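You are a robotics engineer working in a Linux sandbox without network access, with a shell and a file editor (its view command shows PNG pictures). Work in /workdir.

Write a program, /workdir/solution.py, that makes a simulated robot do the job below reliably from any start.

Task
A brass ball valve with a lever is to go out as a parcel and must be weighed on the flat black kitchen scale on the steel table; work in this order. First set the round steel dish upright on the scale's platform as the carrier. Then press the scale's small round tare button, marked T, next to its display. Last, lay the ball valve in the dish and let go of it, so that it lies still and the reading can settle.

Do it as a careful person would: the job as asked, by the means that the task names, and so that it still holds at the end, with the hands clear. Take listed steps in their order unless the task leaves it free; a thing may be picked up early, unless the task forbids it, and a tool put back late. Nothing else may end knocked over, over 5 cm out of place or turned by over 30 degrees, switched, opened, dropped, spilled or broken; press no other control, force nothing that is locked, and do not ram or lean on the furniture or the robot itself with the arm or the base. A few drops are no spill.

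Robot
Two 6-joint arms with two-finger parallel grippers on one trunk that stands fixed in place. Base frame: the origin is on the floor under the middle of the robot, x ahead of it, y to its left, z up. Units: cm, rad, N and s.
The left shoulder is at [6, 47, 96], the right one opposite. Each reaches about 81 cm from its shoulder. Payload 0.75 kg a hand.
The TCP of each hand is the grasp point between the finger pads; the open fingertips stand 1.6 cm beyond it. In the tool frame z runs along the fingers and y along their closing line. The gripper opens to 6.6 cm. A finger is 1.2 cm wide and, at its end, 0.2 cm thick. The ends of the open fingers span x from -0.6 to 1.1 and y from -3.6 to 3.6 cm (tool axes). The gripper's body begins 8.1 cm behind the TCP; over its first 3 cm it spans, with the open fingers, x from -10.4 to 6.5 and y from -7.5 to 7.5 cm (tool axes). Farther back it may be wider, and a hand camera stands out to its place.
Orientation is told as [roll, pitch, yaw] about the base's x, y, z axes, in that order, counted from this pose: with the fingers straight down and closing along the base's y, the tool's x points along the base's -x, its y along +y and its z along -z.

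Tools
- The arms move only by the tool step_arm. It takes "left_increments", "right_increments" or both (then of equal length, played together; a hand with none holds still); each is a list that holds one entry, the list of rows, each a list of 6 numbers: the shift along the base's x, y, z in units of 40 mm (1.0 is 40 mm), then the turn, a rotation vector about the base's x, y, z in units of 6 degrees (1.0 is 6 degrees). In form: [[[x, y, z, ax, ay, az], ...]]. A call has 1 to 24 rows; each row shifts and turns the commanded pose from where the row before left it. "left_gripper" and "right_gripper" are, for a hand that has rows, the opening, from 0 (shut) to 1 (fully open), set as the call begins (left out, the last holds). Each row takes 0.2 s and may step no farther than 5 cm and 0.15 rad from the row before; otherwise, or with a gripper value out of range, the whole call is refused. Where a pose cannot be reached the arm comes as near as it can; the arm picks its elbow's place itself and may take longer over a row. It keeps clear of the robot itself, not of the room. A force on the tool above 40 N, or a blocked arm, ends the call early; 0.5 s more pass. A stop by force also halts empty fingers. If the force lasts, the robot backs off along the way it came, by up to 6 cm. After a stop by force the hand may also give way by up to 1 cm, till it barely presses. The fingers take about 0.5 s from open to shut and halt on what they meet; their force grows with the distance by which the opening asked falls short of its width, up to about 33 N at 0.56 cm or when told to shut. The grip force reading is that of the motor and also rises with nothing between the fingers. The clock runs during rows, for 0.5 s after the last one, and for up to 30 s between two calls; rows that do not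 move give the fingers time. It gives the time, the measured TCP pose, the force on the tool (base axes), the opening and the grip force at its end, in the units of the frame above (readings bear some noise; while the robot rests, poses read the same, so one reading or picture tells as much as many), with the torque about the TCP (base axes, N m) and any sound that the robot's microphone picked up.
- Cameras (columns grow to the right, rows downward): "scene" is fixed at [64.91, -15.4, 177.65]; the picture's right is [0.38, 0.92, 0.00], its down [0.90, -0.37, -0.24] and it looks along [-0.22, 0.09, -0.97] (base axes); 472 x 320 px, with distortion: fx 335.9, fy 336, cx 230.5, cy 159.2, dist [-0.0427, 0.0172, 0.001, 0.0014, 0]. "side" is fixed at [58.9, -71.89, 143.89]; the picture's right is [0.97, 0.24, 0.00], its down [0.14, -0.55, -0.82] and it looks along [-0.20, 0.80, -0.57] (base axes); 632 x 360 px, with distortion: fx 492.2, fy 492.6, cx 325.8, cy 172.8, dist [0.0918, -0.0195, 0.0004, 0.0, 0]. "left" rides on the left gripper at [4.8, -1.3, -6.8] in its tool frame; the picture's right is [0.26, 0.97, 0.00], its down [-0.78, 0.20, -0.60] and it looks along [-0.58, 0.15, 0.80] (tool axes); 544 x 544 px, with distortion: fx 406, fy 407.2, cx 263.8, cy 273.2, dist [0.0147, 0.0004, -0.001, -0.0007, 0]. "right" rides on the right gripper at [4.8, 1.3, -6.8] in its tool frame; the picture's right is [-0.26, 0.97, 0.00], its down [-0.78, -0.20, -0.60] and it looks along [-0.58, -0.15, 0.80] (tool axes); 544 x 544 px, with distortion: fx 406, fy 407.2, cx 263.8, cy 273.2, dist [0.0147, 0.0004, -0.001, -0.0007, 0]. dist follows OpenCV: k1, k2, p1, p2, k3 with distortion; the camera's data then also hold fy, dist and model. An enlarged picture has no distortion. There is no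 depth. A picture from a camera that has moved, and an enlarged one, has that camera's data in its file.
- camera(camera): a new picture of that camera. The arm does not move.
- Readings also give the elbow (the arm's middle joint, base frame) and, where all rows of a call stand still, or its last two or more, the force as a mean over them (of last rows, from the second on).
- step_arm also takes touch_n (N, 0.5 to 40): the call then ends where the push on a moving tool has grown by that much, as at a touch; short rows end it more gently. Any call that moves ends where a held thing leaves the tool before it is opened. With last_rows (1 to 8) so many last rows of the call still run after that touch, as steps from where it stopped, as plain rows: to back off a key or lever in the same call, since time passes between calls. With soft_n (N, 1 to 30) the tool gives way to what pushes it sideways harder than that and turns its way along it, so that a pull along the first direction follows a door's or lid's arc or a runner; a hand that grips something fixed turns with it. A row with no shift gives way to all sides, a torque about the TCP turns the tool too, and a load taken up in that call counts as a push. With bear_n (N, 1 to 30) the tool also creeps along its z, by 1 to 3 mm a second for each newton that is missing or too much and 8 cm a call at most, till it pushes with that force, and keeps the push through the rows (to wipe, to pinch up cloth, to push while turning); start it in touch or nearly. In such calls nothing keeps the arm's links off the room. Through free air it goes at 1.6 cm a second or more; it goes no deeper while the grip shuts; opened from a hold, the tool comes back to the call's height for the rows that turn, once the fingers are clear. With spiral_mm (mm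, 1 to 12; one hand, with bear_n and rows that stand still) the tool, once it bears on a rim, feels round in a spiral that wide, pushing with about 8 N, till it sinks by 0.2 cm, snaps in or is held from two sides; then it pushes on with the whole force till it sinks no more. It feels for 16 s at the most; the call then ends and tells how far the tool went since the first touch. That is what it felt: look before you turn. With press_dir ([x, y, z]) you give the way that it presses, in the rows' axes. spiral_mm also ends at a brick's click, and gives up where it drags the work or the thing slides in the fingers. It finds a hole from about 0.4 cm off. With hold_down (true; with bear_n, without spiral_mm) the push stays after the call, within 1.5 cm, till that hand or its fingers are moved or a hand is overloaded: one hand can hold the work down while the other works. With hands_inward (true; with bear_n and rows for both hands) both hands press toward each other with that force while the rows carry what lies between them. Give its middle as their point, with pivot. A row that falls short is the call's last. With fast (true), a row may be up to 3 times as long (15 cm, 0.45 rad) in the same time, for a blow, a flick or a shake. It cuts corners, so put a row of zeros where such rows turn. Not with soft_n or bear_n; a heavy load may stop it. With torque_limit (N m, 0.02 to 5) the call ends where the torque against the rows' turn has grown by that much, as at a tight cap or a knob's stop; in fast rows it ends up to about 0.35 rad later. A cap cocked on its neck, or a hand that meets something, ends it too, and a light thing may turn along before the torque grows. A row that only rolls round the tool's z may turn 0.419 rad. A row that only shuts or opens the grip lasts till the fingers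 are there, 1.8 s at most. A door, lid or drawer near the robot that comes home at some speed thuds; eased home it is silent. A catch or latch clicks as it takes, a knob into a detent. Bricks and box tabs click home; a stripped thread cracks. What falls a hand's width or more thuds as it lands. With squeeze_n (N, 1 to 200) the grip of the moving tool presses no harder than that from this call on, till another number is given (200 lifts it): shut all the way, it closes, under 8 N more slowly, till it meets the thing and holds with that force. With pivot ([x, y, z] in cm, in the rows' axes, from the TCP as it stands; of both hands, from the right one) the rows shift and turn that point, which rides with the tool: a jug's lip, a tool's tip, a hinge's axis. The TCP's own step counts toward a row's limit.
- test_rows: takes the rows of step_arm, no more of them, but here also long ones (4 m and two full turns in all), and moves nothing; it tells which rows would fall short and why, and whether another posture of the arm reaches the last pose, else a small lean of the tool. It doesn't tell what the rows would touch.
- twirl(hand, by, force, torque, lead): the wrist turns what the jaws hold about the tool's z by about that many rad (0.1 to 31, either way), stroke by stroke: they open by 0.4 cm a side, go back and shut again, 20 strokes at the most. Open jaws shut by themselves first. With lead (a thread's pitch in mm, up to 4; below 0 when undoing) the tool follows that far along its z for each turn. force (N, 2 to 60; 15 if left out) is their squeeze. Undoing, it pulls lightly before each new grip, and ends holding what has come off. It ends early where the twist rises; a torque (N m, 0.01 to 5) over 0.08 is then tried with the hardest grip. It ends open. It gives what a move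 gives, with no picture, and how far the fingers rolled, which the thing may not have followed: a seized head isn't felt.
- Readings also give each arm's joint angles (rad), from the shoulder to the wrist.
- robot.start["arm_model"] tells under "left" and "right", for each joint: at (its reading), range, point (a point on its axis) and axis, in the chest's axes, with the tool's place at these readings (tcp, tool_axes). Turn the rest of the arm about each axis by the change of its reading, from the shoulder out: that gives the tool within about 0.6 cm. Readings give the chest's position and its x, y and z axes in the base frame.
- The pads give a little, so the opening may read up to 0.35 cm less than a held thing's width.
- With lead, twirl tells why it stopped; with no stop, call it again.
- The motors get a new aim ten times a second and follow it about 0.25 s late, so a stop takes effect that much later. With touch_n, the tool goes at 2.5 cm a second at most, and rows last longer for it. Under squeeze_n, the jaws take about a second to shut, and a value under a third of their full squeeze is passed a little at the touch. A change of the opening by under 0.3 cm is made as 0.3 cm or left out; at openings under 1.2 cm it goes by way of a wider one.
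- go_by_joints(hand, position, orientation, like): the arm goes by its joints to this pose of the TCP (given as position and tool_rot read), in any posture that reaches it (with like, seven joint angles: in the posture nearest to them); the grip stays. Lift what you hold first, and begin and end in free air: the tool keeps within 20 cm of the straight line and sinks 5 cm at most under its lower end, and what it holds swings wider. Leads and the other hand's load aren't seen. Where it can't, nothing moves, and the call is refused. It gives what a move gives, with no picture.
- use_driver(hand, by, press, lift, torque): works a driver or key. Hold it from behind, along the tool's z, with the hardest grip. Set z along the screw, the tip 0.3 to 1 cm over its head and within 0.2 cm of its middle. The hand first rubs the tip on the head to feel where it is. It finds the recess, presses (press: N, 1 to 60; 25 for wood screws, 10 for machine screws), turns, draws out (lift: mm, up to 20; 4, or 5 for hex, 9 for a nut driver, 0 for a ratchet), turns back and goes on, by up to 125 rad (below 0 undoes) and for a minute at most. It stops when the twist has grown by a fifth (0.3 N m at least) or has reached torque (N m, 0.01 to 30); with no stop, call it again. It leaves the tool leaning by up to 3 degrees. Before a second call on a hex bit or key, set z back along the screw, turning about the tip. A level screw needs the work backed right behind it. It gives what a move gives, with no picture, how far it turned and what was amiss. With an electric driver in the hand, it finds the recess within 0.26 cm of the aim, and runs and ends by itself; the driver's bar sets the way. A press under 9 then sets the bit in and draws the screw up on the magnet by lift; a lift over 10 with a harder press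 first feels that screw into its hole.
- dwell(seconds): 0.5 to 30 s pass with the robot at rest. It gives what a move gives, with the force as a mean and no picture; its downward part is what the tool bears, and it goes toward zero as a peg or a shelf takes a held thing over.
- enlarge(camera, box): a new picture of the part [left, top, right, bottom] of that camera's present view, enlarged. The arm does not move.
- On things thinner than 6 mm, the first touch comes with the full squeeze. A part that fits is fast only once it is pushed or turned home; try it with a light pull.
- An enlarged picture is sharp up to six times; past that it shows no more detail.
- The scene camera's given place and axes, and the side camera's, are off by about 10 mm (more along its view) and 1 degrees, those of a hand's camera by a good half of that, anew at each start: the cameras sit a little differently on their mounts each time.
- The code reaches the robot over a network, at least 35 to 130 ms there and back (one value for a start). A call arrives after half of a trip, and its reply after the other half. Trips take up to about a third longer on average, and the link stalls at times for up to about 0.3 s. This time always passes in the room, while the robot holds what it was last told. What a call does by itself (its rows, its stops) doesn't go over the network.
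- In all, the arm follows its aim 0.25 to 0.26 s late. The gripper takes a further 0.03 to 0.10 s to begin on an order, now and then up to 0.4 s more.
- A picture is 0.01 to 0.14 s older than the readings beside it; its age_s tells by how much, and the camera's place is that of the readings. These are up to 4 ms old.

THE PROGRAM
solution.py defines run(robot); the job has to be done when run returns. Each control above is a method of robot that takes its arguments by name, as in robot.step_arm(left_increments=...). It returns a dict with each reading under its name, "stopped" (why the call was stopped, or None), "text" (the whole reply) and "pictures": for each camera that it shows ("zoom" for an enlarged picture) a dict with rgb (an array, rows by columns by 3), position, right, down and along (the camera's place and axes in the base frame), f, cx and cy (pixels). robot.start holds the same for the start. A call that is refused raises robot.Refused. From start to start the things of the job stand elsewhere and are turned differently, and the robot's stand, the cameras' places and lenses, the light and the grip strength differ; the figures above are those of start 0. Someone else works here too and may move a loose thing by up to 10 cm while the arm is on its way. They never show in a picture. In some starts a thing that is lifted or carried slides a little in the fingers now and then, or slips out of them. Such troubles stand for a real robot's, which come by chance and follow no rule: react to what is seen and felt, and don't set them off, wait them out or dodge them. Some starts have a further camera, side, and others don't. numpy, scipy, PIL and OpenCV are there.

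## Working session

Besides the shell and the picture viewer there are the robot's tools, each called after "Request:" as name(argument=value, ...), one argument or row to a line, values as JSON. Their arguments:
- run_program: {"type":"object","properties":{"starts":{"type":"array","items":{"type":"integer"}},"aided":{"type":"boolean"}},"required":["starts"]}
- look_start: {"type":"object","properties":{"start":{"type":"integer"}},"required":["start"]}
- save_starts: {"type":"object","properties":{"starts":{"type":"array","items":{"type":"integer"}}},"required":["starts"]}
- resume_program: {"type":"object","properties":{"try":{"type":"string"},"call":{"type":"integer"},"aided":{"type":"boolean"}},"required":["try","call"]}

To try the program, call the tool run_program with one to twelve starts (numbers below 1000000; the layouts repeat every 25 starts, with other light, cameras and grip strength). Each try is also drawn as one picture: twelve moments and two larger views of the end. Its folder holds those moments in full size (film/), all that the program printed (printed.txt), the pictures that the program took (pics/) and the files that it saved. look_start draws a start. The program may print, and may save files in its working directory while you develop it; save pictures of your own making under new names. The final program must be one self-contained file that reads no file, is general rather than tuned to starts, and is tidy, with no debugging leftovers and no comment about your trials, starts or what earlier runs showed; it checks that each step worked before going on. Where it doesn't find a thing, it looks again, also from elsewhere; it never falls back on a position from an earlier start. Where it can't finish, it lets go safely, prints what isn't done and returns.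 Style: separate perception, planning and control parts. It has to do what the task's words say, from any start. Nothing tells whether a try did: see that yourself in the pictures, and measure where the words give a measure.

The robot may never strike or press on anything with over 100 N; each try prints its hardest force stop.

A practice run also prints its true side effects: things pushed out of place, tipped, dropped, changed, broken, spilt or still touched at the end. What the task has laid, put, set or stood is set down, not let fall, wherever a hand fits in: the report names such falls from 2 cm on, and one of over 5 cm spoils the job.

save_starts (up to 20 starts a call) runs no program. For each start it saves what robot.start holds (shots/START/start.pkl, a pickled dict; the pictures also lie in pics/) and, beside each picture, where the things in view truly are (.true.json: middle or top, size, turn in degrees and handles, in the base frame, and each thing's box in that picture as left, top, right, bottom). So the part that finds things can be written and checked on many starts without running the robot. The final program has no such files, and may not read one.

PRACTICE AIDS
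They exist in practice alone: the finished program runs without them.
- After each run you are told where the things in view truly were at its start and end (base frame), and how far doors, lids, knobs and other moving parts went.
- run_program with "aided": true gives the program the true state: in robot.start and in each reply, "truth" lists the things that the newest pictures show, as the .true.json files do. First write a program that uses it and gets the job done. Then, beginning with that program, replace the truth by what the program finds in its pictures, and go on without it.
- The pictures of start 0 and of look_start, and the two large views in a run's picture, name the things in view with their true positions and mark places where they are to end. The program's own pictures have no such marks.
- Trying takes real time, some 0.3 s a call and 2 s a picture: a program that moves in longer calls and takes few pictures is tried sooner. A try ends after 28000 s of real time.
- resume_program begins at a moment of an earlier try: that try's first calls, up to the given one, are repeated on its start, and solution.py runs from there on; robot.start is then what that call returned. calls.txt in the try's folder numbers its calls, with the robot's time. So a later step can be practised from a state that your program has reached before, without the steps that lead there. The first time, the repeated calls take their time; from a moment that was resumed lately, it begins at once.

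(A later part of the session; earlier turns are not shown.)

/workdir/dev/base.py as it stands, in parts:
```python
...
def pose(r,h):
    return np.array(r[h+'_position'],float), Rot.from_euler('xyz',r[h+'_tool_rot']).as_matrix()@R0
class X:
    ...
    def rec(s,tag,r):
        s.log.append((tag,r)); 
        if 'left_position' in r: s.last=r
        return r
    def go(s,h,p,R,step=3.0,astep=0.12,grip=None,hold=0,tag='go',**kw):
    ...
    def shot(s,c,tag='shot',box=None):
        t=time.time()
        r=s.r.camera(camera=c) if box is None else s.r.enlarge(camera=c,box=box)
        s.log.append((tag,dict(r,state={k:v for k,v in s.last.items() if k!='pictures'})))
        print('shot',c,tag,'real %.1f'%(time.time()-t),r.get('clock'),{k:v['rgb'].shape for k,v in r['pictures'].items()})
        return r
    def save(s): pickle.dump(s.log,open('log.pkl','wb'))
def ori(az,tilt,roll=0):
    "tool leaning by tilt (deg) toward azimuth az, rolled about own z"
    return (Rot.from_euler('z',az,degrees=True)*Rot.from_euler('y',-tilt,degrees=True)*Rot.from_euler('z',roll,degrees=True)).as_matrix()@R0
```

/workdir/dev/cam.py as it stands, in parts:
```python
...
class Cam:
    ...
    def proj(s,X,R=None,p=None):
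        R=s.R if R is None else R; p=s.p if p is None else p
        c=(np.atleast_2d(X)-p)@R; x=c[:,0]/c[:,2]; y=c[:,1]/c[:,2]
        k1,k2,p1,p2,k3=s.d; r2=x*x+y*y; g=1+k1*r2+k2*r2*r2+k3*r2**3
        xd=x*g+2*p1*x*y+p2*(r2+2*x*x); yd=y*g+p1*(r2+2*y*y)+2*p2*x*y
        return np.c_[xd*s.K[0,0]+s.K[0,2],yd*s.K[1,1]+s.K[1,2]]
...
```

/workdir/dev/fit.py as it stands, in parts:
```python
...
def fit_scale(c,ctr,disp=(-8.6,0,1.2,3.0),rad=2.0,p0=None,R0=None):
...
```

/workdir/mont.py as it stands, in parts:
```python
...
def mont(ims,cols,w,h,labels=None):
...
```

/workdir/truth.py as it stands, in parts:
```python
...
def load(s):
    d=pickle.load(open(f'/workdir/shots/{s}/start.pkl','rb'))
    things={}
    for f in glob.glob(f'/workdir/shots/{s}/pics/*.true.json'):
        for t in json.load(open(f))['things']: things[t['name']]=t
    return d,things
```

View /workdir/v/a.png

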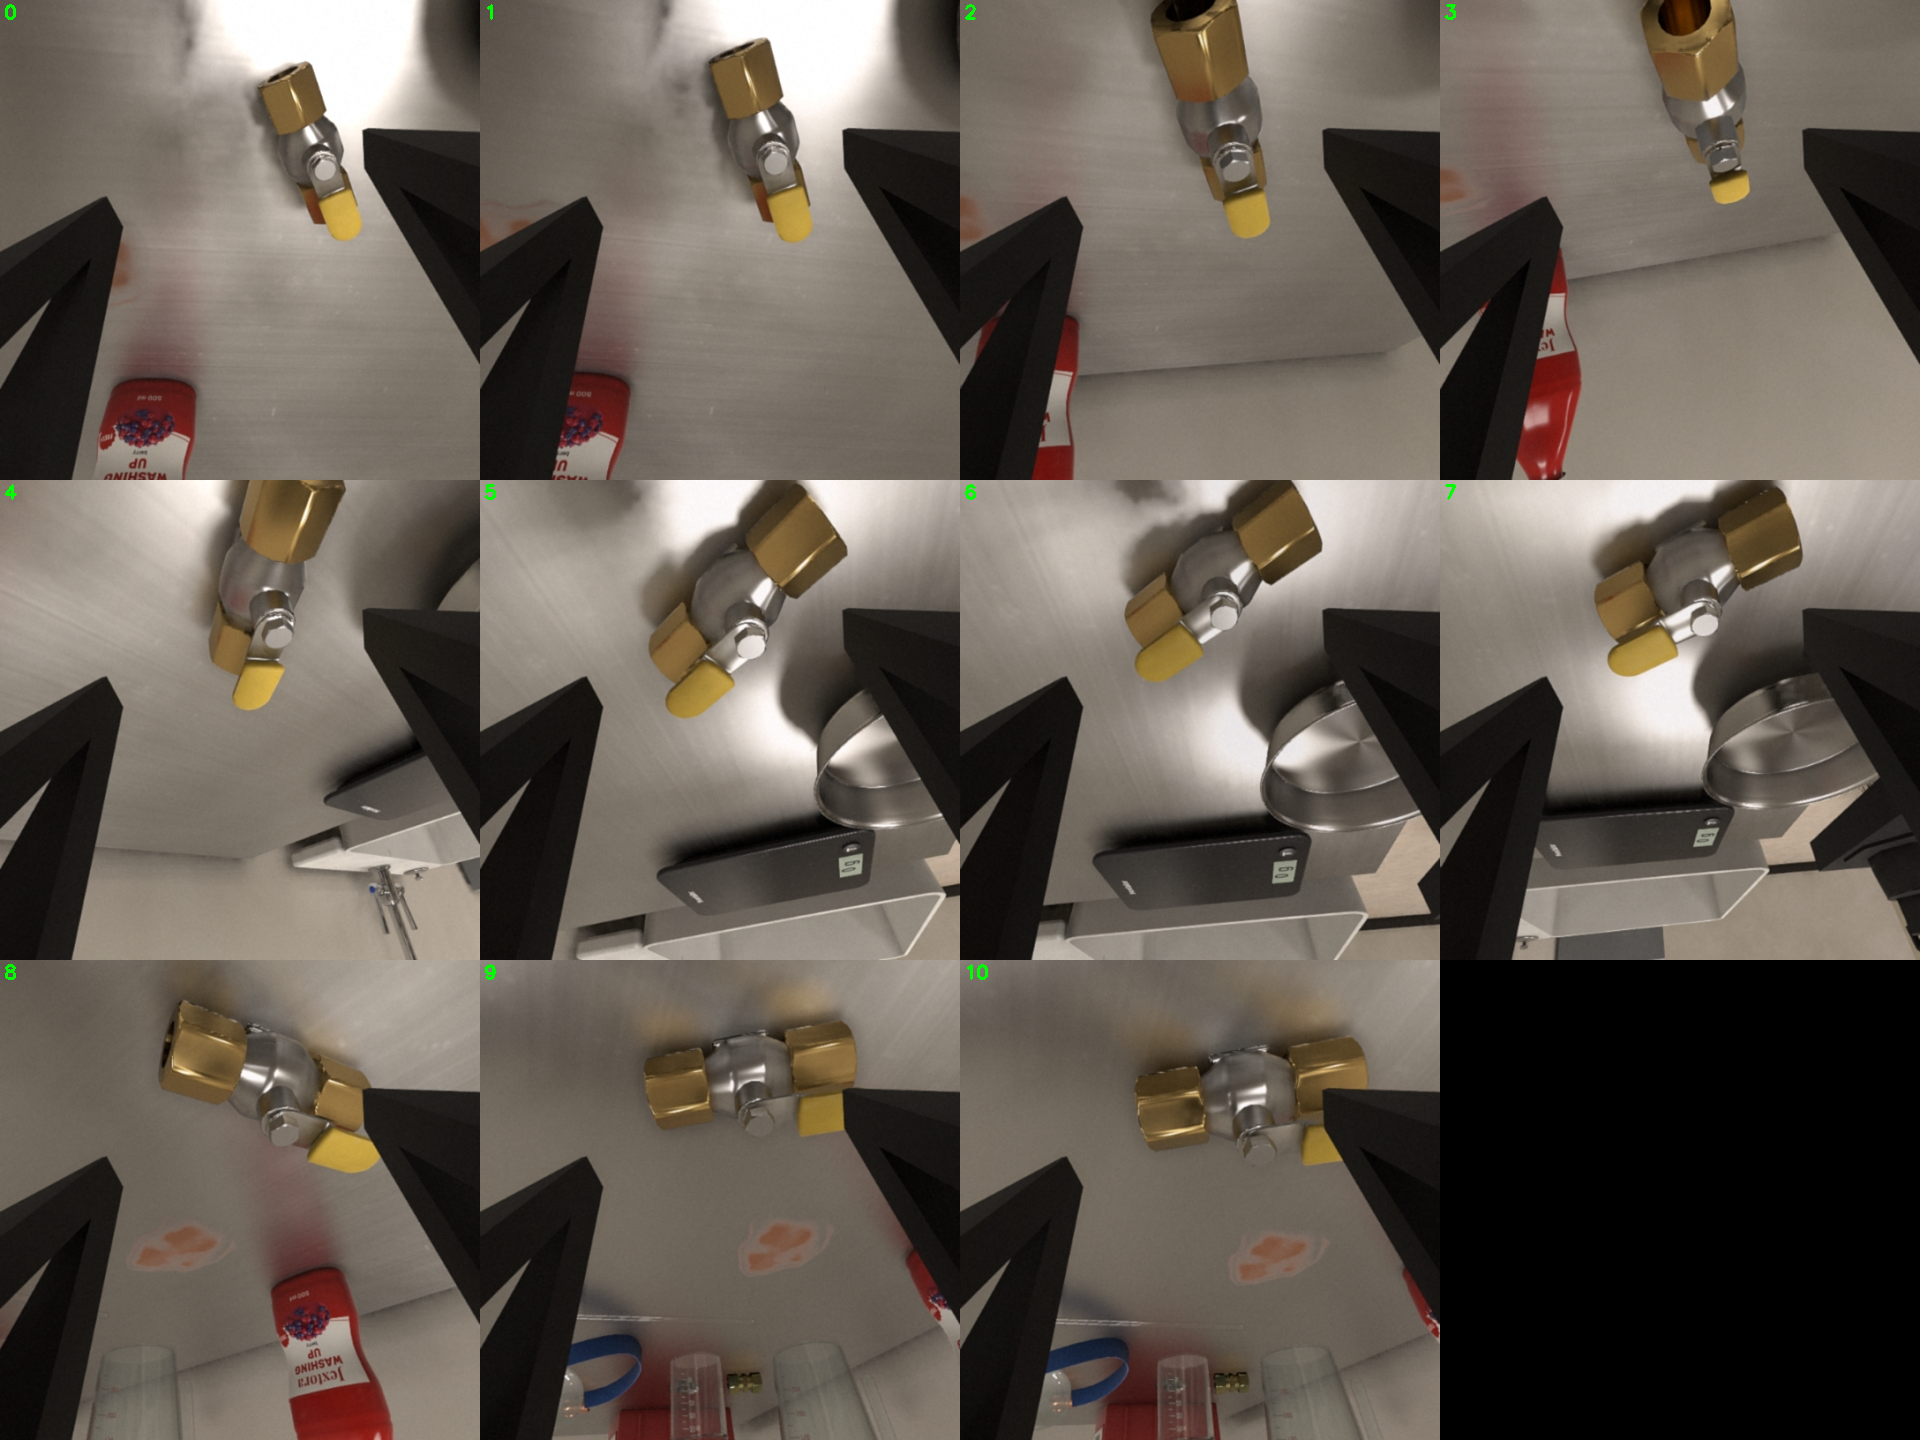

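View /workdir/v/b.png

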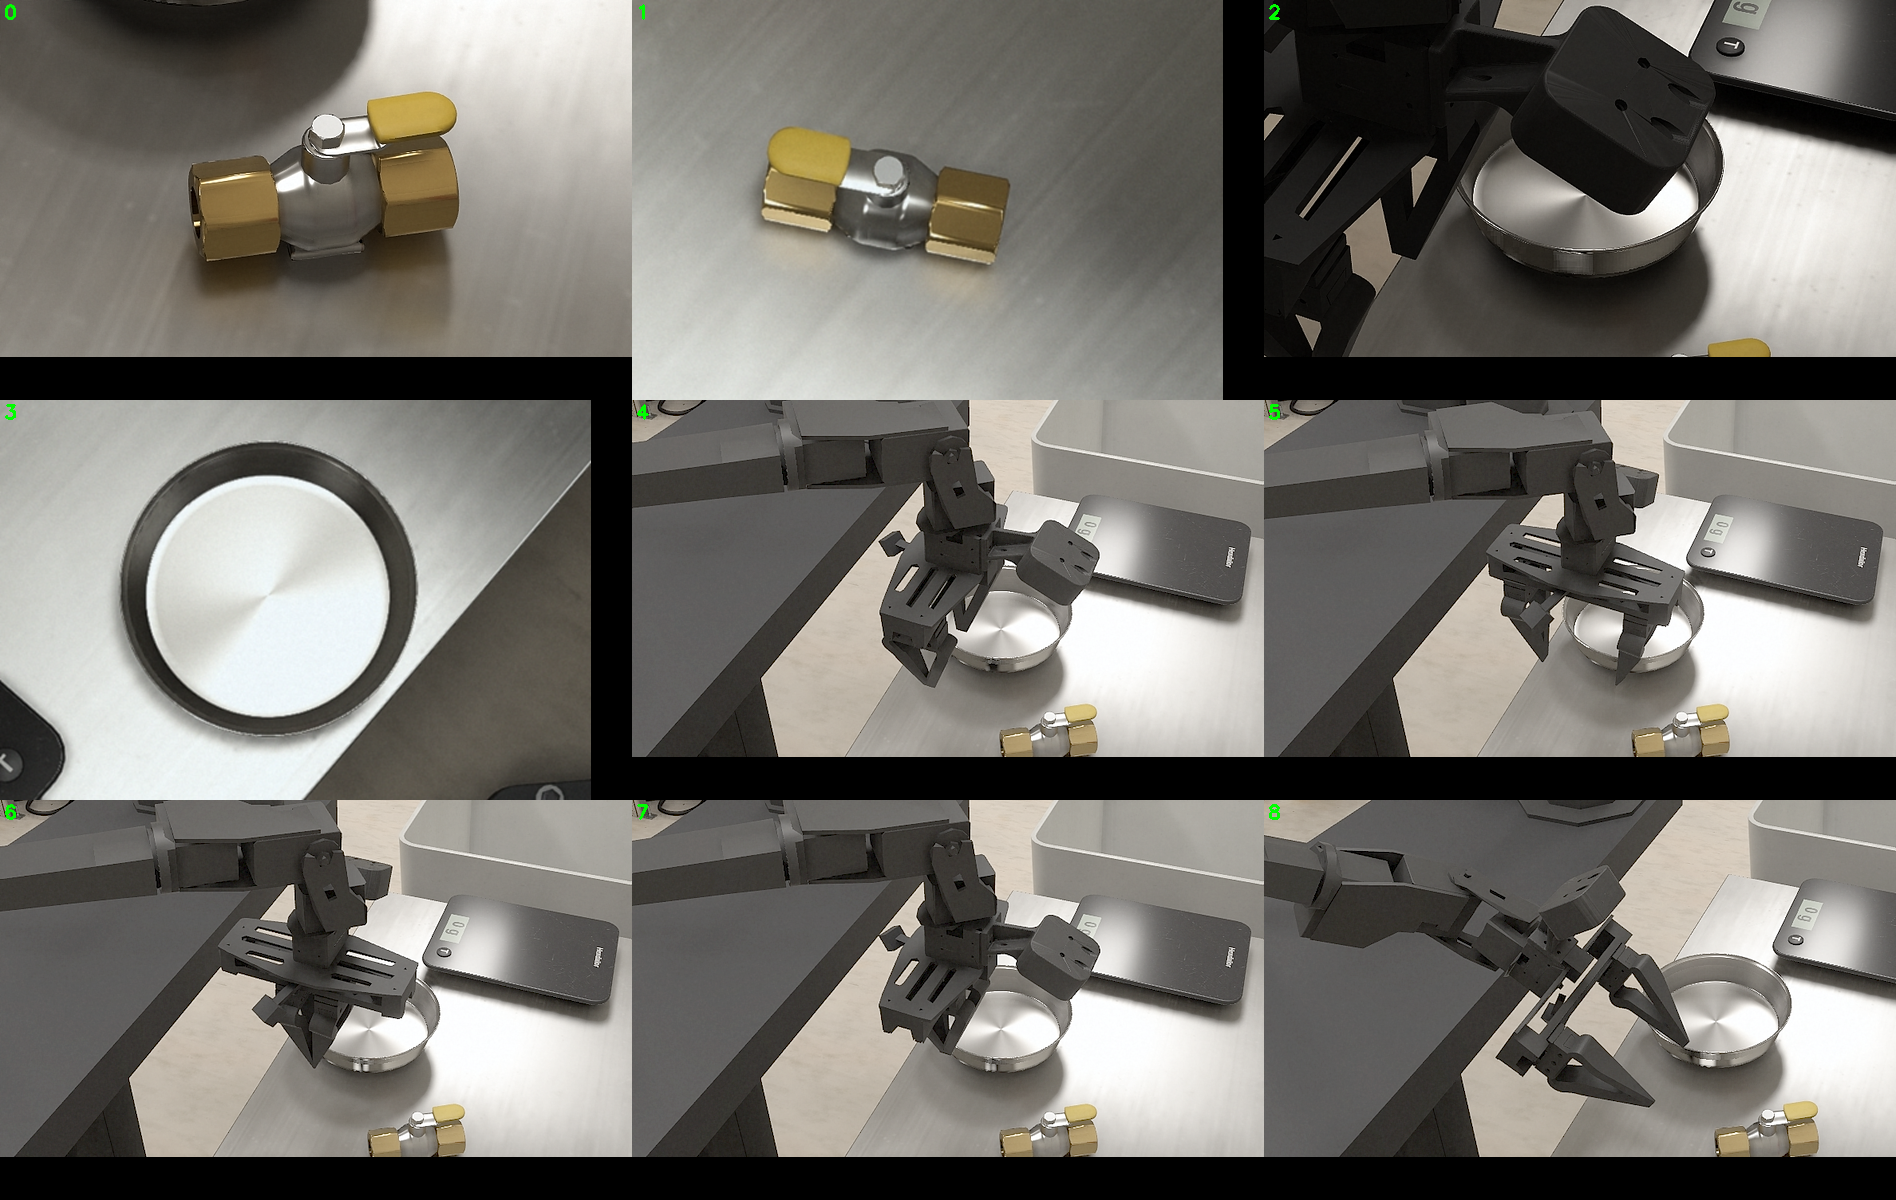

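```bash
cd /workdir; cat > dev/a3.py <<'E'
import sys; sys.path.insert(0,'dev')
from fit import *; from base import pose
sys.path.insert(0,'.'); from mont import mont; from truth import load
import pickle
np.set_printoptions(precision=2,suppress=True,linewidth=200)
log=pickle.load(open('runs/004_start10/log.pkl','rb'))
ims=[]
for tag,r in log:
    if tag=='finger':
        c=Cam(r['pictures']['right']); t,T=pose(r['state'],'right')
        o=(255*(c.rgb[...,::-1]/255.)**.45).astype(np.uint8).copy()
        m=(c.rgb.max(2)<60).astype(np.uint8)
        cs,_=cv2.findContours(m,cv2.RETR_LIST,cv2.CHAIN_APPROX_NONE)
        print(r['state']['right_gripper_width'],T.T@(c.p-t),(T.T@c.R).T.ravel())
        for k in cs:
            if cv2.contourArea(k)>800:
                a=cv2.approxPolyDP(k,1.5,True)[:,0]; print('   ',a.tolist())
                for q in a: cv2.circle(o,tuple(q),2,(0,255,0),-1)
        ims.append(o)
cv2.imwrite('v/a.png',mont(ims[:6],3,544,544))
for tag,r in log:
    if tag=='scale':
        c=Cam(r['pictures']['left']); t,T=pose(r['state'],'left')
        # coarse: start from previous error
        c0p,c0R=c.p.copy(),c.R.copy()
        c.R=T@Rot.from_rotvec([-3,-4,-.8],degrees=True).as_matrix()@T.T@c.R
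        (R,p),res,P,N,k=fit_scale(c,[57,21.7])
        E=R@c0R.T; tcp=p+E@(t-c0p)
        w=Rot.from_matrix(E).as_rotvec(degrees=True)
        print(t,np.array(r['state']['left_joint angles']),'rot',w,'tool',T.T@w,'dtcp',tcp-t,T.T@(tcp-t),'rms %.2f'%np.nanmedian(abs(res)))
E
python3 dev/a3.py
```

```text
6.6 [ 4.75  1.23 -6.85] [-0.26  0.97 -0.   -0.78 -0.21 -0.6  -0.58 -0.15  0.8 ]
    [[120, 223], [112, 225], [0, 285], [0, 394], [54, 340], [56, 341], [0, 440], [0, 543], [81, 542], [139, 257]]
    [[416, 146], [412, 148], [413, 189], [543, 411], [543, 150]]
5.3 [ 4.73  1.27 -6.86] [-0.26  0.97  0.   -0.78 -0.21 -0.6  -0.58 -0.15  0.8 ]
    [[146, 216], [137, 219], [0, 296], [0, 432], [71, 352], [81, 344], [0, 498], [0, 543], [116, 542], [163, 250]]
    [[382, 155], [380, 159], [384, 198], [543, 505], [543, 164], [480, 161], [463, 158]]
4.0 [ 4.74  1.27 -6.86] [-0.26  0.97 -0.   -0.78 -0.21 -0.6  -0.58 -0.15  0.8 ]
    [[173, 210], [166, 211], [0, 307], [0, 468], [21, 458], [96, 361], [102, 357], [41, 480], [27, 515], [23, 516], [16, 513], [12, 516], [19, 523], [19, 532], [16, 534], [21, 536], [19, 543], [152, 543], [188, 243]]
    [[349, 164], [356, 208], [508, 543], [543, 543], [543, 182], [488, 177], [474, 173], [446, 173], [355, 162]]
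2.6 [ 4.74  1.27 -6.86] [-0.26  0.97 -0.   -0.78 -0.21 -0.6  -0.58 -0.15  0.8 ]
    [[201, 202], [191, 206], [0, 323], [0, 488], [76, 451], [112, 396], [118, 391], [80, 474], [67, 510], [59, 543], [193, 542], [216, 241]]
    [[317, 172], [324, 212], [405, 425], [359, 436], [348, 444], [347, 453], [351, 446], [352, 448], [354, 444], [365, 438], [404, 430], [409, 435], [420, 460], [419, 464], [414, 464], [414, 469], [419, 466], [423, 470], [423, 478], [429, 483], [452, 543], [543, 543], [543, 207], [527, 202], [529, 198], [542, 196], [543, 189], [535, 192], [524, 203], [484, 197], [482, 195], [454, 193], [326, 171]]
1.3 [ 4.73  1.27 -6.86] [-0.26  0.97 -0.   -0.78 -0.21 -0.6  -0.58 -0.15  0.8 ]
    [[229, 195], [222, 197], [6, 338], [3, 337], [4, 325], [2, 320], [0, 320], [0, 543], [21, 543], [21, 537], [25, 537], [29, 530], [26, 529], [28, 527], [25, 525], [31, 524], [31, 521], [25, 516], [25, 512], [37, 495], [124, 446], [124, 452], [105, 502], [96, 543], [232, 543], [242, 232]]
    [[287, 180], [296, 218], [365, 431], [352, 438], [347, 443], [345, 450], [352, 455], [355, 451], [357, 452], [359, 447], [357, 451], [355, 447], [352, 448], [354, 451], [351, 452], [350, 446], [355, 445], [357, 441], [363, 438], [368, 440], [367, 446], [371, 448], [377, 466], [375, 472], [380, 475], [379, 478], [372, 480], [372, 484], [377, 486], [377, 481], [382, 483], [380, 484], [384, 487], [384, 492], [402, 543], [543, 543], [543, 237], [531, 235], [506, 226], [462, 218], [293, 178]]
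0.0 [ 4.74  1.26 -6.86] [-0.26  0.97 -0.   -0.78 -0.21 -0.6  -0.58 -0.15  0.8 ]
    [[0, 358], [0, 543], [132, 543], [122, 531], [121, 508], [123, 498], [131, 481], [159, 460], [160, 463], [146, 516], [143, 543], [280, 543], [277, 448], [278, 401], [316, 543], [543, 543], [543, 238], [532, 238], [462, 258], [417, 240], [258, 187], [77, 315], [38, 345], [20, 355]]
6.6 [ 4.71  1.25 -6.87] [-0.26  0.97 -0.   -0.78 -0.21 -0.6  -0.58 -0.15  0.8 ]
    [[120, 223], [112, 225], [0, 285], [0, 394], [56, 340], [0, 440], [0, 543], [81, 542], [139, 257]]
    [[416, 146], [412, 148], [414, 191], [543, 411], [543, 150], [486, 148], [485, 146], [501, 132], [502, 125], [500, 123], [494, 123], [481, 129], [471, 139], [468, 147]]
[ 49.28  23.   102.57] [0.51 0.5  0.   0.97 0.   1.67 0.51] rot [ 4.25 -2.75  1.49] tool [-4.25 -2.76 -1.47] dtcp [-0.32 -0.13  0.55] [ 0.32 -0.13 -0.55] rms 0.24
[52.29 23.04 96.29] [ 0.48  0.61  0.    0.99 -0.    1.54  0.48] rot [ 4.33 -2.38  1.05] tool [-4.34 -2.37 -1.05] dtcp [-0.27 -0.16  0.62] [ 0.26 -0.16 -0.62] rms 0.10
[ 50.81  25.71 102.72] [ 0.44  0.51  0.    0.94  0.01  1.69 -0.08] rot [ 3.82 -2.95  1.42] tool [-4.77 -0.65 -1.43] dtcp [-0.25  0.23  0.42] [ 0.33  0.07 -0.42] rms 0.27
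[ 47.17  27.78 101.44] [ 0.43  0.14  0.    1.56  0.03  1.15 -0.11] rot [ 3.17 -2.36  0.31] tool [-3.85 -0.46  0.78] dtcp [-0.33  0.32  0.33] [ 0.34  0.11 -0.44] rms 0.27
[46.66 28.07 95.95] [ 0.41  0.05  0.    1.94  0.1   0.63 -0.17] rot [ 2.45 -1.9  -1.1 ] tool [-2.11 -0.42  2.49] dtcp [-0.62 -0.05  0.14] [ 0.37 -0.35 -0.37] rms 0.32
[44.91 29.3  93.34] [ 0.39 -0.02  0.    2.28  0.75  0.13 -0.85] rot [ -6.03  -2.47 -11.54] tool [11.06 -5.18  5.14] dtcp [ 2.84 -0.63 -1.78] [-0.66  0.85  3.24] rms 0.30
[ 51.37  30.77 100.6 ] [ 0.27  0.3   0.    1.37  0.19  1.29 -0.82] rot [ 5.82 -8.9   1.3 ] tool [-10.59   0.66   1.5 ] dtcp [-2.04 -0.27  0.24] [ 0.68 -1.9  -0.44] rms 0.45
[ 56.43  28.68 101.12] [ 0.32  0.71  0.    0.65  0.08  1.77 -1.24] rot [ 3.65 -1.53  1.68] tool [-1.64  3.64 -1.61] dtcp [0.3  0.26 0.4 ] [ 0.23  0.29 -0.42] rms 0.09
[ 58.07  28.92 101.87] [ 0.28  0.91  0.    0.26  0.17  1.96 -1.46] rot [ 5.63 -1.46  3.5 ] tool [-0.71  5.81 -3.43] dtcp [ 0.15 -4.18  0.41] [-4.05  1.09  0.24] rms 0.28
[45.26 19.32 98.29] [ 0.74  0.33  0.    1.42 -0.33  1.26  1.18] rot [ 3.01 -3.73 -0.15] tool [-1.4  -4.55  0.6 ] dtcp [-0.35 -0.57  0.76] [ 0.24 -0.4  -0.9 ] rms 0.20
[ 48.58  16.05 101.57] [ 0.69  0.65  0.    0.76 -0.18  1.73  1.54] rot [ 4.31 -3.82  1.52] tool [-0.09 -5.77 -1.5 ] dtcp [-0.35 -0.76  0.31] [ 0.74 -0.22 -0.45] rms 0.21
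[ 49.26  23.02 102.58] [0.51 0.51 0.   0.96 0.   1.69 0.51] rot [ 3.98 -2.71  1.37] tool [-3.96 -2.72 -1.41] dtcp [-0.28 -0.03  0.58] [ 0.29 -0.03 -0.57] rms 0.27
```

View /workdir/v/a.png

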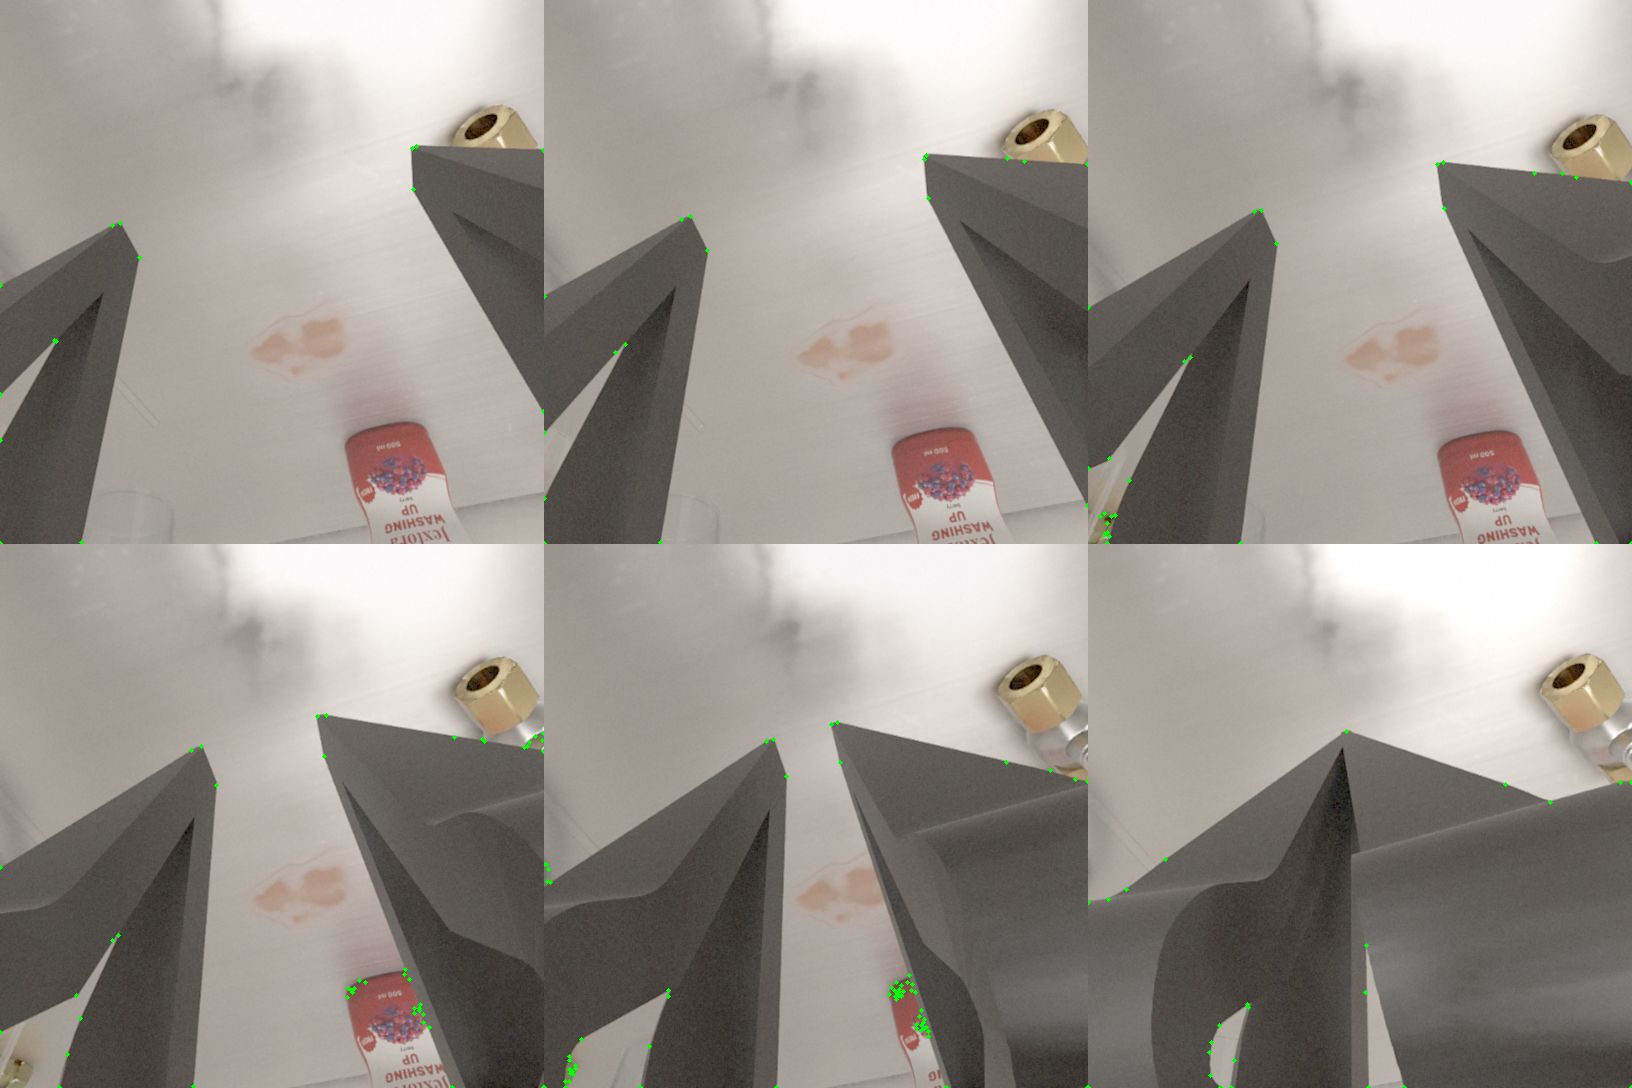

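```bash
cd /workdir; cat > dev/a4.py <<'E'
import sys; sys.path.insert(0,'dev')
from fit import *; from base import pose
sys.path.insert(0,'.'); from mont import mont; from truth import load
import pickle
np.set_printoptions(precision=3,suppress=True,linewidth=200)
def toolcam(pic,st,h):
    c=Cam(pic); t,T=pose(st,h); c.p=T.T@(c.p-t); c.R=T.T@c.R; return c
log=pickle.load(open('runs/004_start10/log.pkl','rb'))
F=[r for tag,r in log if tag=='finger']
c=toolcam(F[0]['pictures']['right'],F[0]['state'],'right')
def tri(obs):
    f=lambda X:np.concatenate([c.proj(X+[0,y,0])[0]-uv for y,uv in obs]); s=least_squares(f,[0,0,1.6]); return s.x,np.abs(s.fun).max()
print('A-',tri([(-3.3,(120,222.5)),(-2.65,(146,216)),(-2,(173,209.5)),(-1.3,(201,202)),(-.65,(229,194.5))]))
print('A+',tri([(3.3,(412,146)),(2.65,(380,155)),(2,(348.5,163)),(1.3,(317,171)),(.65,(286,179))]))
print('B-',tri([(-3.3,(139,257)),(-2.65,(163,250)),(-2,(188,243)),(-1.3,(216,238)),(-.65,(242,232))]))
print('B+',tri([(3.3,(413,189)),(2.65,(384,198)),(2,(355,205)),(1.3,(324,212)),(.65,(296,218))]))
M=[];W=[]
for s in range(40):
    d,_=load(s)
    for h in('left','right'):
        k=toolcam(d['pictures'][h],d,h); M.append((h,k.p,k.R))
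for h in('left','right'):
    print(h,np.mean([m[1] for m in M if m[0]==h],0),np.std([m[1] for m in M if m[0]==h],0),np.mean([m[2] for m in M if m[0]==h],0).T.ravel(),np.std([m[2] for m in M if m[0]==h],0).max())
E
python3 dev/a4.py
```

```text
A- (array([1.063, 0.124, 1.431]), np.float64(0.8145582696785709))
A+ (array([1.14 , 0.146, 1.398]), np.float64(0.9473660451110391))
B- (array([0.092, 0.133, 1.425]), np.float64(1.3015967241664725))
B+ (array([0.12 , 0.146, 1.438]), np.float64(1.5579187771155603))
left [ 4.765 -1.263 -6.668] [0.042 0.04  0.026] [ 0.256  0.967 -0.    -0.776  0.205 -0.597 -0.577  0.153  0.803] 0.0010960109246358535
right [ 4.761  1.259 -6.874] [0.028 0.02  0.02 ] [-0.256  0.967 -0.    -0.776 -0.205 -0.597 -0.577 -0.153  0.802] 0.0011453097822156325
```

```bash
cd /workdir; cat > dev/a5.py <<'E'
import sys; sys.path.insert(0,'dev')
from fit import *; from base import pose
sys.path.insert(0,'.'); from mont import mont; from truth import load
import pickle
np.set_printoptions(precision=3,suppress=True,linewidth=200)
def toolcam(pic,st,h):
    c=Cam(pic); t,T=pose(st,h); c.p=T.T@(c.p-t); c.R=T.T@c.R; return c
# model: xa, xb, ztip, top edge (dx,dy per -z), bottom edge (dx,dy), ya(outer thickness)
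def model(m,w):
    xa,xb,z,ax,ay,bx,by,th=m; P=[];T=[];S=[]
    for s in(-1,1):
        for t in np.arange(.3,2.6,.1): P.append([xa+ax*t,s*(w/2+th+ay*t),z-t]);T.append([ax,s*ay,-1]);S.append(s)
        for t in np.linspace(.15,.85,12): P.append([xa+(xb-xa)*t,s*w/2,z]);T.append([1,0,0]);S.append(s)
        for t in np.arange(.2,4,.15): P.append([xb+bx*t,s*(w/2+by*t),z-t]);T.append([-bx,-s*by,1]);S.append(s)
    return np.array(P),np.array(T,float),np.array(S)
def nrm(c,R,p,P,T,S):
    uv=c.proj(P,R,p); t=c.proj(P+.01*T,R,p)-uv; t/=np.linalg.norm(t,axis=1)[:,None]
    return uv,np.c_[t[:,1],-t[:,0]]*S[:,None]
def srch(g,uv,n,rng):
    s=np.arange(-rng-1,rng+1.01,0.5); q=uv[:,None]+s[None,:,None]*n[:,None]
    v=map_coordinates(g,[q[...,1],q[...,0]],order=1,cval=np.nan)
    d=(v[:,4:]-v[:,:-4]); s=s[2:-2]
    ok=~np.isnan(d).any(1); d=np.nan_to_num(d); k=d.argmax(1).clip(1,len(s)-2); i=np.arange(len(uv))
    a,b,e=d[i,k-1],d[i,k],d[i,k+1]; off=s[k]+0.25*((a-e)/np.minimum(a-2*b+e,-1e-6)).clip(-1,1)
    return uv+off[:,None]*n,ok&(b>15)
def calib(c,m,w):
    g=gaussian_filter(c.rgb.astype(float).mean(2),.7); P,T,S=model(m,w)
    best=(-1e9,)
    uv0,n=nrm(c,c.R,c.p,P,T,S)
    for dz in np.arange(-1.2,1.21,.3):
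        uv=c.proj(P,c.R,c.p+dz*c.R[:,2]); D=np.array([(a,b) for a in range(-70,71,3) for b in range(-70,71,3)])
        a=(uv+4*n)[None]+D[:,None]; b=(uv-4*n)[None]+D[:,None]
        d=np.nan_to_num(map_coordinates(g,[a[...,1],a[...,0]],order=0,cval=np.nan)-map_coordinates(g,[b[...,1],b[...,0]],order=0,cval=np.nan)).clip(-50,50).sum(1)
        k=d.argmax()
        if d[k]>best[0]: best=(d[k],dz,D[k])
    x=np.r_[0,0,0,c.R@[-best[2][0]*9.3/406,-best[2][1]*9.3/406,best[1]]]
    get=lambda x:(Rot.from_rotvec(x[:3]).as_matrix()@c.R,c.p+x[3:])
    for rng,sc in[(12,3),(8,2),(4,1),(3,.5)]:
        uv,n=nrm(c,*get(x),P,T,S); q,ok=srch(g,uv,n,rng)
        f=lambda x:np.r_[((c.proj(P[ok],*get(x))-q[ok])*n[ok]).sum(1),x[:3]/.008]
        x=least_squares(f,x,loss='cauchy',f_scale=sc).x
    return x,q,n,ok,np.median(abs(f(x)))
C=[]
for s in range(40):
    d,_=load(s)
    for h in('left','right'): C.append((toolcam(d['pictures'][h],d,h),d[h+'_gripper_width'],h))
m=np.array([.55,-.45,1.6,.17,.25,-.25,0,.1])
if len(sys.argv)>1: m=np.array(eval(sys.argv[1]))
from scipy.sparse import lil_matrix
for it in range(3):
    O=[calib(c,m,w) for c,w,h in C]
    print('res',np.median([o[4] for o in O]),np.max([o[4] for o in O]))
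    def F(v):
        out=[]
        for i,((c,w,h),(x,q,n,ok,_)) in enumerate(zip(C,O)):
            x=v[8+6*i:14+6*i]; P=model(v[:8],w)[0]
            out.append(np.r_[(((c.proj(P,Rot.from_rotvec(x[:3]).as_matrix()@c.R,c.p+x[3:])-q)*n).sum(1))*ok,x[:3]/.008*.7,x[3:]/.4*.7])
        return np.concatenate(out)
    v=np.r_[m,np.concatenate([o[0] for o in O])]; L=len(F(v))//len(C)
    J=lil_matrix((L*len(C),len(v)),dtype=int); J[:,:8]=1
    for i in range(len(C)): J[i*L:(i+1)*L,8+6*i:14+6*i]=1
    v=least_squares(F,v,jac_sparsity=J,loss='soft_l1',f_scale=1.5,max_nfev=25,x_scale='jac').x; m=v[:8]; X=v[8:].reshape(-1,6)
    print(m.tolist(),'\n mean L',X[0::2].mean(0),'R',X[1::2].mean(0),'std',X.std(0))
print([round(o[4],2) for o in O])
E
timeout 550 python3 dev/a5.py
```

```text
res 0.172868547576511 0.6591572451577291
[0.9546880234557359, -0.037173092095206806, 1.5996045763545848, 0.20769862792618982, 0.4107002220404534, -0.3369124292654182, 0.08781231443935109, 0.19944836111673117] 
 mean L [ 0.001 -0.001 -0.002 -0.048  0.011 -0.   ] R [-0.007  0.001 -0.002  0.048  0.063  0.023] std [0.017 0.008 0.014 0.472 0.357 0.532]
res 0.07141566401602789 0.27339271583769087
[0.9679053879454595, -0.023795740292749522, 1.5668065163940041, 0.20630434371079953, 0.41929111145837383, -0.34703176432435007, 0.09285406338908758, 0.20218144144706968] 
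 mean L [ 0.    -0.001 -0.002 -0.036  0.002 -0.027] R [-0.002  0.     0.001  0.03   0.103  0.065] std [0.006 0.006 0.006 0.474 0.331 0.5  ]
res 0.06693536237635284 0.24033727864464768
[0.968436945958687, -0.023313810016716646, 1.567005781532149, 0.2068605421147619, 0.41699222523358626, -0.3464594448057046, 0.09265826122130055, 0.20302470863834232] 
 mean L [ 0.    -0.001 -0.002 -0.035  0.002 -0.027] R [-0.002  0.     0.001  0.03   0.104  0.065] std [0.006 0.006 0.006 0.474 0.331 0.499]
[np.float64(0.1), np.float64(0.07), np.float64(0.06), np.float64(0.08), np.float64(0.05), np.float64(0.06), np.float64(0.05), np.float64(0.24), np.float64(0.07), np.float64(0.06), np.float64(0.07), np.float64(0.07), np.float64(0.07), np.float64(0.08), np.float64(0.06), np.float64(0.06), np.float64(0.06), np.float64(0.06), np.float64(0.08), np.float64(0.06), np.float64(0.09), np.float64(0.07), np.float64(0.06), np.float64(0.08), np.float64(0.09), np.float64(0.06), np.float64(0.05), np.float64(0.09), np.float64(0.07), np.float64(0.09), np.float64(0.12), np.float64(0.05), np.float64(0.07), np.float64(0.06), np.float64(0.07), np.float64(0.06), np.float64(0.09), np.float64(0.1), np.float64(0.06), np.float64(0.07), np.float64(0.07), np.float64(0.06), np.float64(0.09), np.float64(0.07), np.float64(0.07), np.float64(0.1), np.float64(0.08), np.float64(0.06), np.float64(0.08), np.float64(0.08), np.float64(0.08), np.float64(0.1), np.float64(0.06), np.float64(0.08), np.float64(0.07), np.float64(0.05), np.float64(0.06), np.float64(0.08), np.float64(0.06), np.float64(0.09), np.float64(0.07), np.float64(0.07), np.float64(0.06), np.float64(0.07), np.float64(0.08), np.float64(0.06), np.float64(0.06), np.float64(0.07), np.float64(0.06), np.float64(0.09), np.float64(0.07), np.float64(0.09), np.float64(0.07),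 np.float64(0.06), np.float64(0.06), np.float64(0.08), np.float64(0.06), np.float64(0.05), np.float64(0.23), np.float64(0.05)]
```

```bash
cd /workdir
cat > dev/e3.py <<'E'
def run(robot):
    x=X(robot)
    def go2(h,p,R,**k):
        x.go(h,p,R,hold=2,**k); x.go(h,p,R,hold=1)
    def zoom(name,P,half):
        c=robot.start['pictures'][name]
        q=np.array(P)-c['position']; z=q@c['along']; u=c['cx']+c['f']*(q@c['right'])/z; v=c['cy']+c['f']*(q@c['down'])/z
        h=half*c['f']/z; H,W=c['rgb'].shape[:2]
        b=[int(max(0,u-h*W/H)),int(max(0,v-h)),int(min(W,u+h*W/H)),int(min(H,v+h))]
        r=x.shot(name,'z'+name,b); tr(r)
    def tr(r):
        print('   TRUTH',[(t['name'][-6:],t.get('centre'),t.get('yaw'),t.get('tilt'),t.get('now')) for t in r['truth'] if 'dish' in t['name'] or 'valve' in t['name'] or 'button' in t['name']])
    def rel(h,d,n,tag,hold=0,grip=None,**kw):
        a={h+'_increments':[[[*(np.array(d,float)/n/4),0,0,0]]*n+[[0.]*6]*hold]}
        if grip is not None: a[h+'_gripper']=grip
        r=x.rec(tag,robot.step_arm(**a,**kw))
        print(tag,r['clock'],r[h+'_position'],r[h+'_tool_rot'],'F',r[h+'_contact_force'],r[h+'_wrist_torque'],'w',r[h+'_gripper_width'],r[h+'_gripper_force'],r['stopped'],[l for l in r['text'].split('\n') if 'sound' in l or 'mean' in l])
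        return r
    try:
        T={t['name']:t for t in robot.start['truth']}
        D=np.array(T['steel parts dish']['centre'])
        go2('left',[28,35,110],ori(0,0))
        # table touch
        go2('right',[50,-14,89],ori(30,0),grip=0)
        for i in range(9): rel('right',[0,0,-.5],1,'table',hold=1)
        rel('right',[0,0,4.5],2,'up',hold=2)
        for tn in (3,6):
            rel('right',[0,0,-5],10,'touch%d'%tn,touch_n=tn); rel('right',[0,0,0],1,'after');  go2('right',[50,-14,89.5],ori(30,0))
        go2('right',[45,-20,98],ori(30,0),grip=.5)
        az=35; e=np.array([np.cos(np.radians(az)),np.sin(np.radians(az)),0]); R=ori(az,13,90)
        G=D-6.95*e; G[2]=88.3
        go2('right',G-6*R[:,2],R); x.shot('right','pre'); go2('right',G,R); x.shot('right','at')
        rel('right',[0,0,0],1,'shut',grip=0,hold=4); x.shot('right','held')
        rel('right',[0,0,3.5],4,'lift',hold=2); zoom('side',D,12); x.shot('right','held')
        az=50; e=np.array([np.cos(np.radians(az)),np.sin(np.radians(az)),0]); R=ori(az,13,90)
        D=np.array([42,-10,87.1]); G=D-6.95*e; G[2]=91.3
        go2('right',G,R); zoom('side',D,12)
        for i in range(9): tr(rel('right',[0,0,-.5],1,'down',hold=1))
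        zoom('side',D,12)
        rel('right',[0,0,1],1,'relax',hold=1)
        rel('right',[0,0,0],1,'open',grip=.5,hold=4); rel('right',-7*R[:,2],4,'back'); zoom('side',D,12)
        go2('right',[35,-30,105],ori(20,0),grip=1)
        # tare
        R=ori(-45,5); B=np.array([43.4,5.7,87.1])-R@[.47,0,1.57]
        go2('left',B+[0,0,12],R,grip=0); go2('left',B+[0,0,2],R); x.shot('left','btn')
        for i in range(7): tr(rel('left',[0,0,-.5],1,'press',hold=1))
        zoom('side',B,8)
        rel('left',[0,0,10],4,'up'); go2('left',[28,35,110],ori(0,0))
    finally: x.save()
E
cat dev/base.py dev/e3.py > solution.py
```

```text
(no output)
```

Request:
run_program(
  starts=[25],
  aided=true,
)

```text
start 25: the program ran to its end; ended at 82 s after 70 calls; force stops 0; side effects: none; picture: runs/005_start25/film.png
truly, at the start (base frame, cm): steel parts dish middle [39.5, -23.2, 87.1], turned -26.0 degrees; kitchen scale pan top [53.8, 11.2, 86.8], turned -90.0 degrees; kitchen scale tare button middle [43.4, 5.7, 86.9], slid to -0.0 (shut 0.0, open 0.2); ball valve middle [70.8, -18.0, 87.2], turned -175.0 degrees; stirring rod middle [50.0, -36.5, 85.3], turned 4.0 degrees; kitchen scale middle [52.0, 11.2, 85.9], turned -90.0 degrees; safety goggles middle [44.0, -48.0, 88.7], turned -70.0 degrees; ball valve lever middle [69.3, -18.1, 89.8], turned to 0.0 degrees (shut 90.0, open 0.0); washing-up liquid middle [72.0, -32.8, 96.2], turned -90.0 degrees; lab beaker middle [59.8, -50.0, 89.7], turned 0.0 degrees
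truly, at the end (base frame, cm): steel parts dish middle [42.5, -9.9, 87.1], turned -13.0 degrees; kitchen scale pan top [53.8, 11.2, 86.8], turned -90.0 degrees; kitchen scale tare button middle [43.4, 5.7, 86.9], slid to -0.0 (shut 0.0, open 0.2); ball valve middle [70.8, -18.0, 87.2], turned -175.0 degrees; stirring rod middle [50.0, -36.5, 85.3], turned 4.0 degrees; safety goggles middle [44.0, -48.0, 88.7], turned -70.0 degrees; lab beaker middle [59.8, -50.0, 89.7], turned 0.0 degrees; washing-up liquid middle [72.0, -32.8, 96.2], turned -90.0 degrees; ball valve lever middle [69.3, -18.1, 89.8], turned to 0.0 degrees (shut 90.0, open 0.0); kitchen scale middle [52.0, 11.2, 85.9], turned -90.0 degrees
truly, parts that move: kitchen scale tare button slides from 0 (shut) to 2 (open) mm: -0 at the start, -0 to 2 on the way, -0 at the end; ball valve lever turns from 90 (shut) to 0 (open) degrees: 0 at the start, 0 to 0 on the way, 0 at the end
, 0.0)]
press 71.1 [43.7, 5.3, 89.92] [0.002, -0.093, -0.787] F [12.8, -15.7, -0.3] [0.13, 0.1, -0.04] w 0.0 21.5 None []
   TRUTH [('s dish', [42.5, -9.9, 87.1], -13.0, 0, None), ('button', [43.4, 5.7, 86.9], None, None, -0.0), (' valve', [70.8, -18.0, 87.2], -175.0, 0, None), (' lever', [69.3, -18.1, 89.8], None, None, 0.0)]
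press 72.1 [43.7, 5.31, 89.79] [0.001, -0.094, -0.787] F [14.0, -15.5, 1.4] [0.26, 0.24, -0.01] w 0.0 21.3 None []
   TRUTH [('s dish', [42.5, -9.9, 87.1], -13.0, 0, None), ('button', [43.4, 5.7, 86.9], None, None, -0.0), (' valve', [70.8, -18.0, 87.2], -175.0, 0, None), (' lever', [69.3, -18.1, 89.8], None, None, 0.0)]
press 73.0 [43.73, 5.26, 89.51] [0.002, -0.101, -0.787] F [12.0, -14.0, 2.3] [0.21, 0.23, 0.04] w 0.0 21.2 None []
   TRUTH [('s dish', [42.5, -9.9, 87.1], -13.0, 0, None), ('button', [43.4, 5.7, 86.9], None, None, -0.0), (' valve', [70.8, -18.0, 87.2], -175.0, 0, None), (' lever', [69.3, -18.1, 89.8], None, None, 0.0)]
press 74.1 [43.71, 5.32, 89.15] [0.002, -0.099, -0.787] F [6.8, -7.4, 0.1] [0.2, 0.18, 0.0] w 0.0 21.5 None []
   TRUTH [('s dish', [42.5, -9.9, 87.1], -13.0, 0, None), ('button', [43.4, 5.7, 86.9], None, None, -0.0), (' valve', [70.8, -18.0, 87.2], -175.0, 0, None), (' lever', [69.3, -18.1, 89.8], None, None, 0.0)]
press 75.1 [43.81, 5.18, 89.02] [0.0, -0.108, -0.787] F [8.9, -9.6, 3.5] [0.23, 0.24, 0.03] w 0.0 20.8 None []
   TRUTH [('s dish', [42.5, -9.9, 87.1], -13.0, 0, None), ('button', [43.4, 5.7, 86.9], None, None, -0.0), (' valve', [70.8, -18.0, 87.2], -175.0, 0, None), (' lever', [69.3, -18.1, 89.8], None, None, 0.0)]
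press 76.1 [43.78, 5.23, 88.66] [0.0, -0.11, -0.787] F [8.1, -9.8, 4.0] [0.32, 0.26, 0.0] w 0.0 20.8 None []
   TRUTH [('s dish', [42.5, -9.9, 87.1], -13.0, 0, None), ('button', [43.4, 5.7, 86.7], None, None, 0.2), (' valve', [70.8, -18.0, 87.2], -175.0, 0, None), (' lever', [69.3, -18.1, 89.8], None, None, 0.0)]
shot side zside real 0.7 None {'zoom': (357, 632, 3)}
   TRUTH [('s dish', [42.5, -9.9, 87.1], -13.0, 0, None), ('button', [43.4, 5.7, 86.7], None, None, 0.2), (' valve', [70.8, -18.0, 87.2], -175.0, 0, None), (' lever', [69.3, -18.1, 89.8], None, None, 0.0)]
up 77.5 [43.87, 5.17, 98.55] [0.0, -0.113, -0.784] F [-13.9, 14.4, -5.9] [-0.18, -0.17, 0.02] w 0.0 21.1 None []
go left t 80.9 real 3.4 err [ 0.38 -0.25  0.65] [ 0.5 -0.3 -0.6] F [9.1, -6.0, 6.6] w 0.0 21.2 None []
go left t 81.9 real 0.8 err [-0.04  0.14  0.03] [0.5 0.  0.2] F [9.9, -6.3, 7.6] w 0.0 21.6 None []
```

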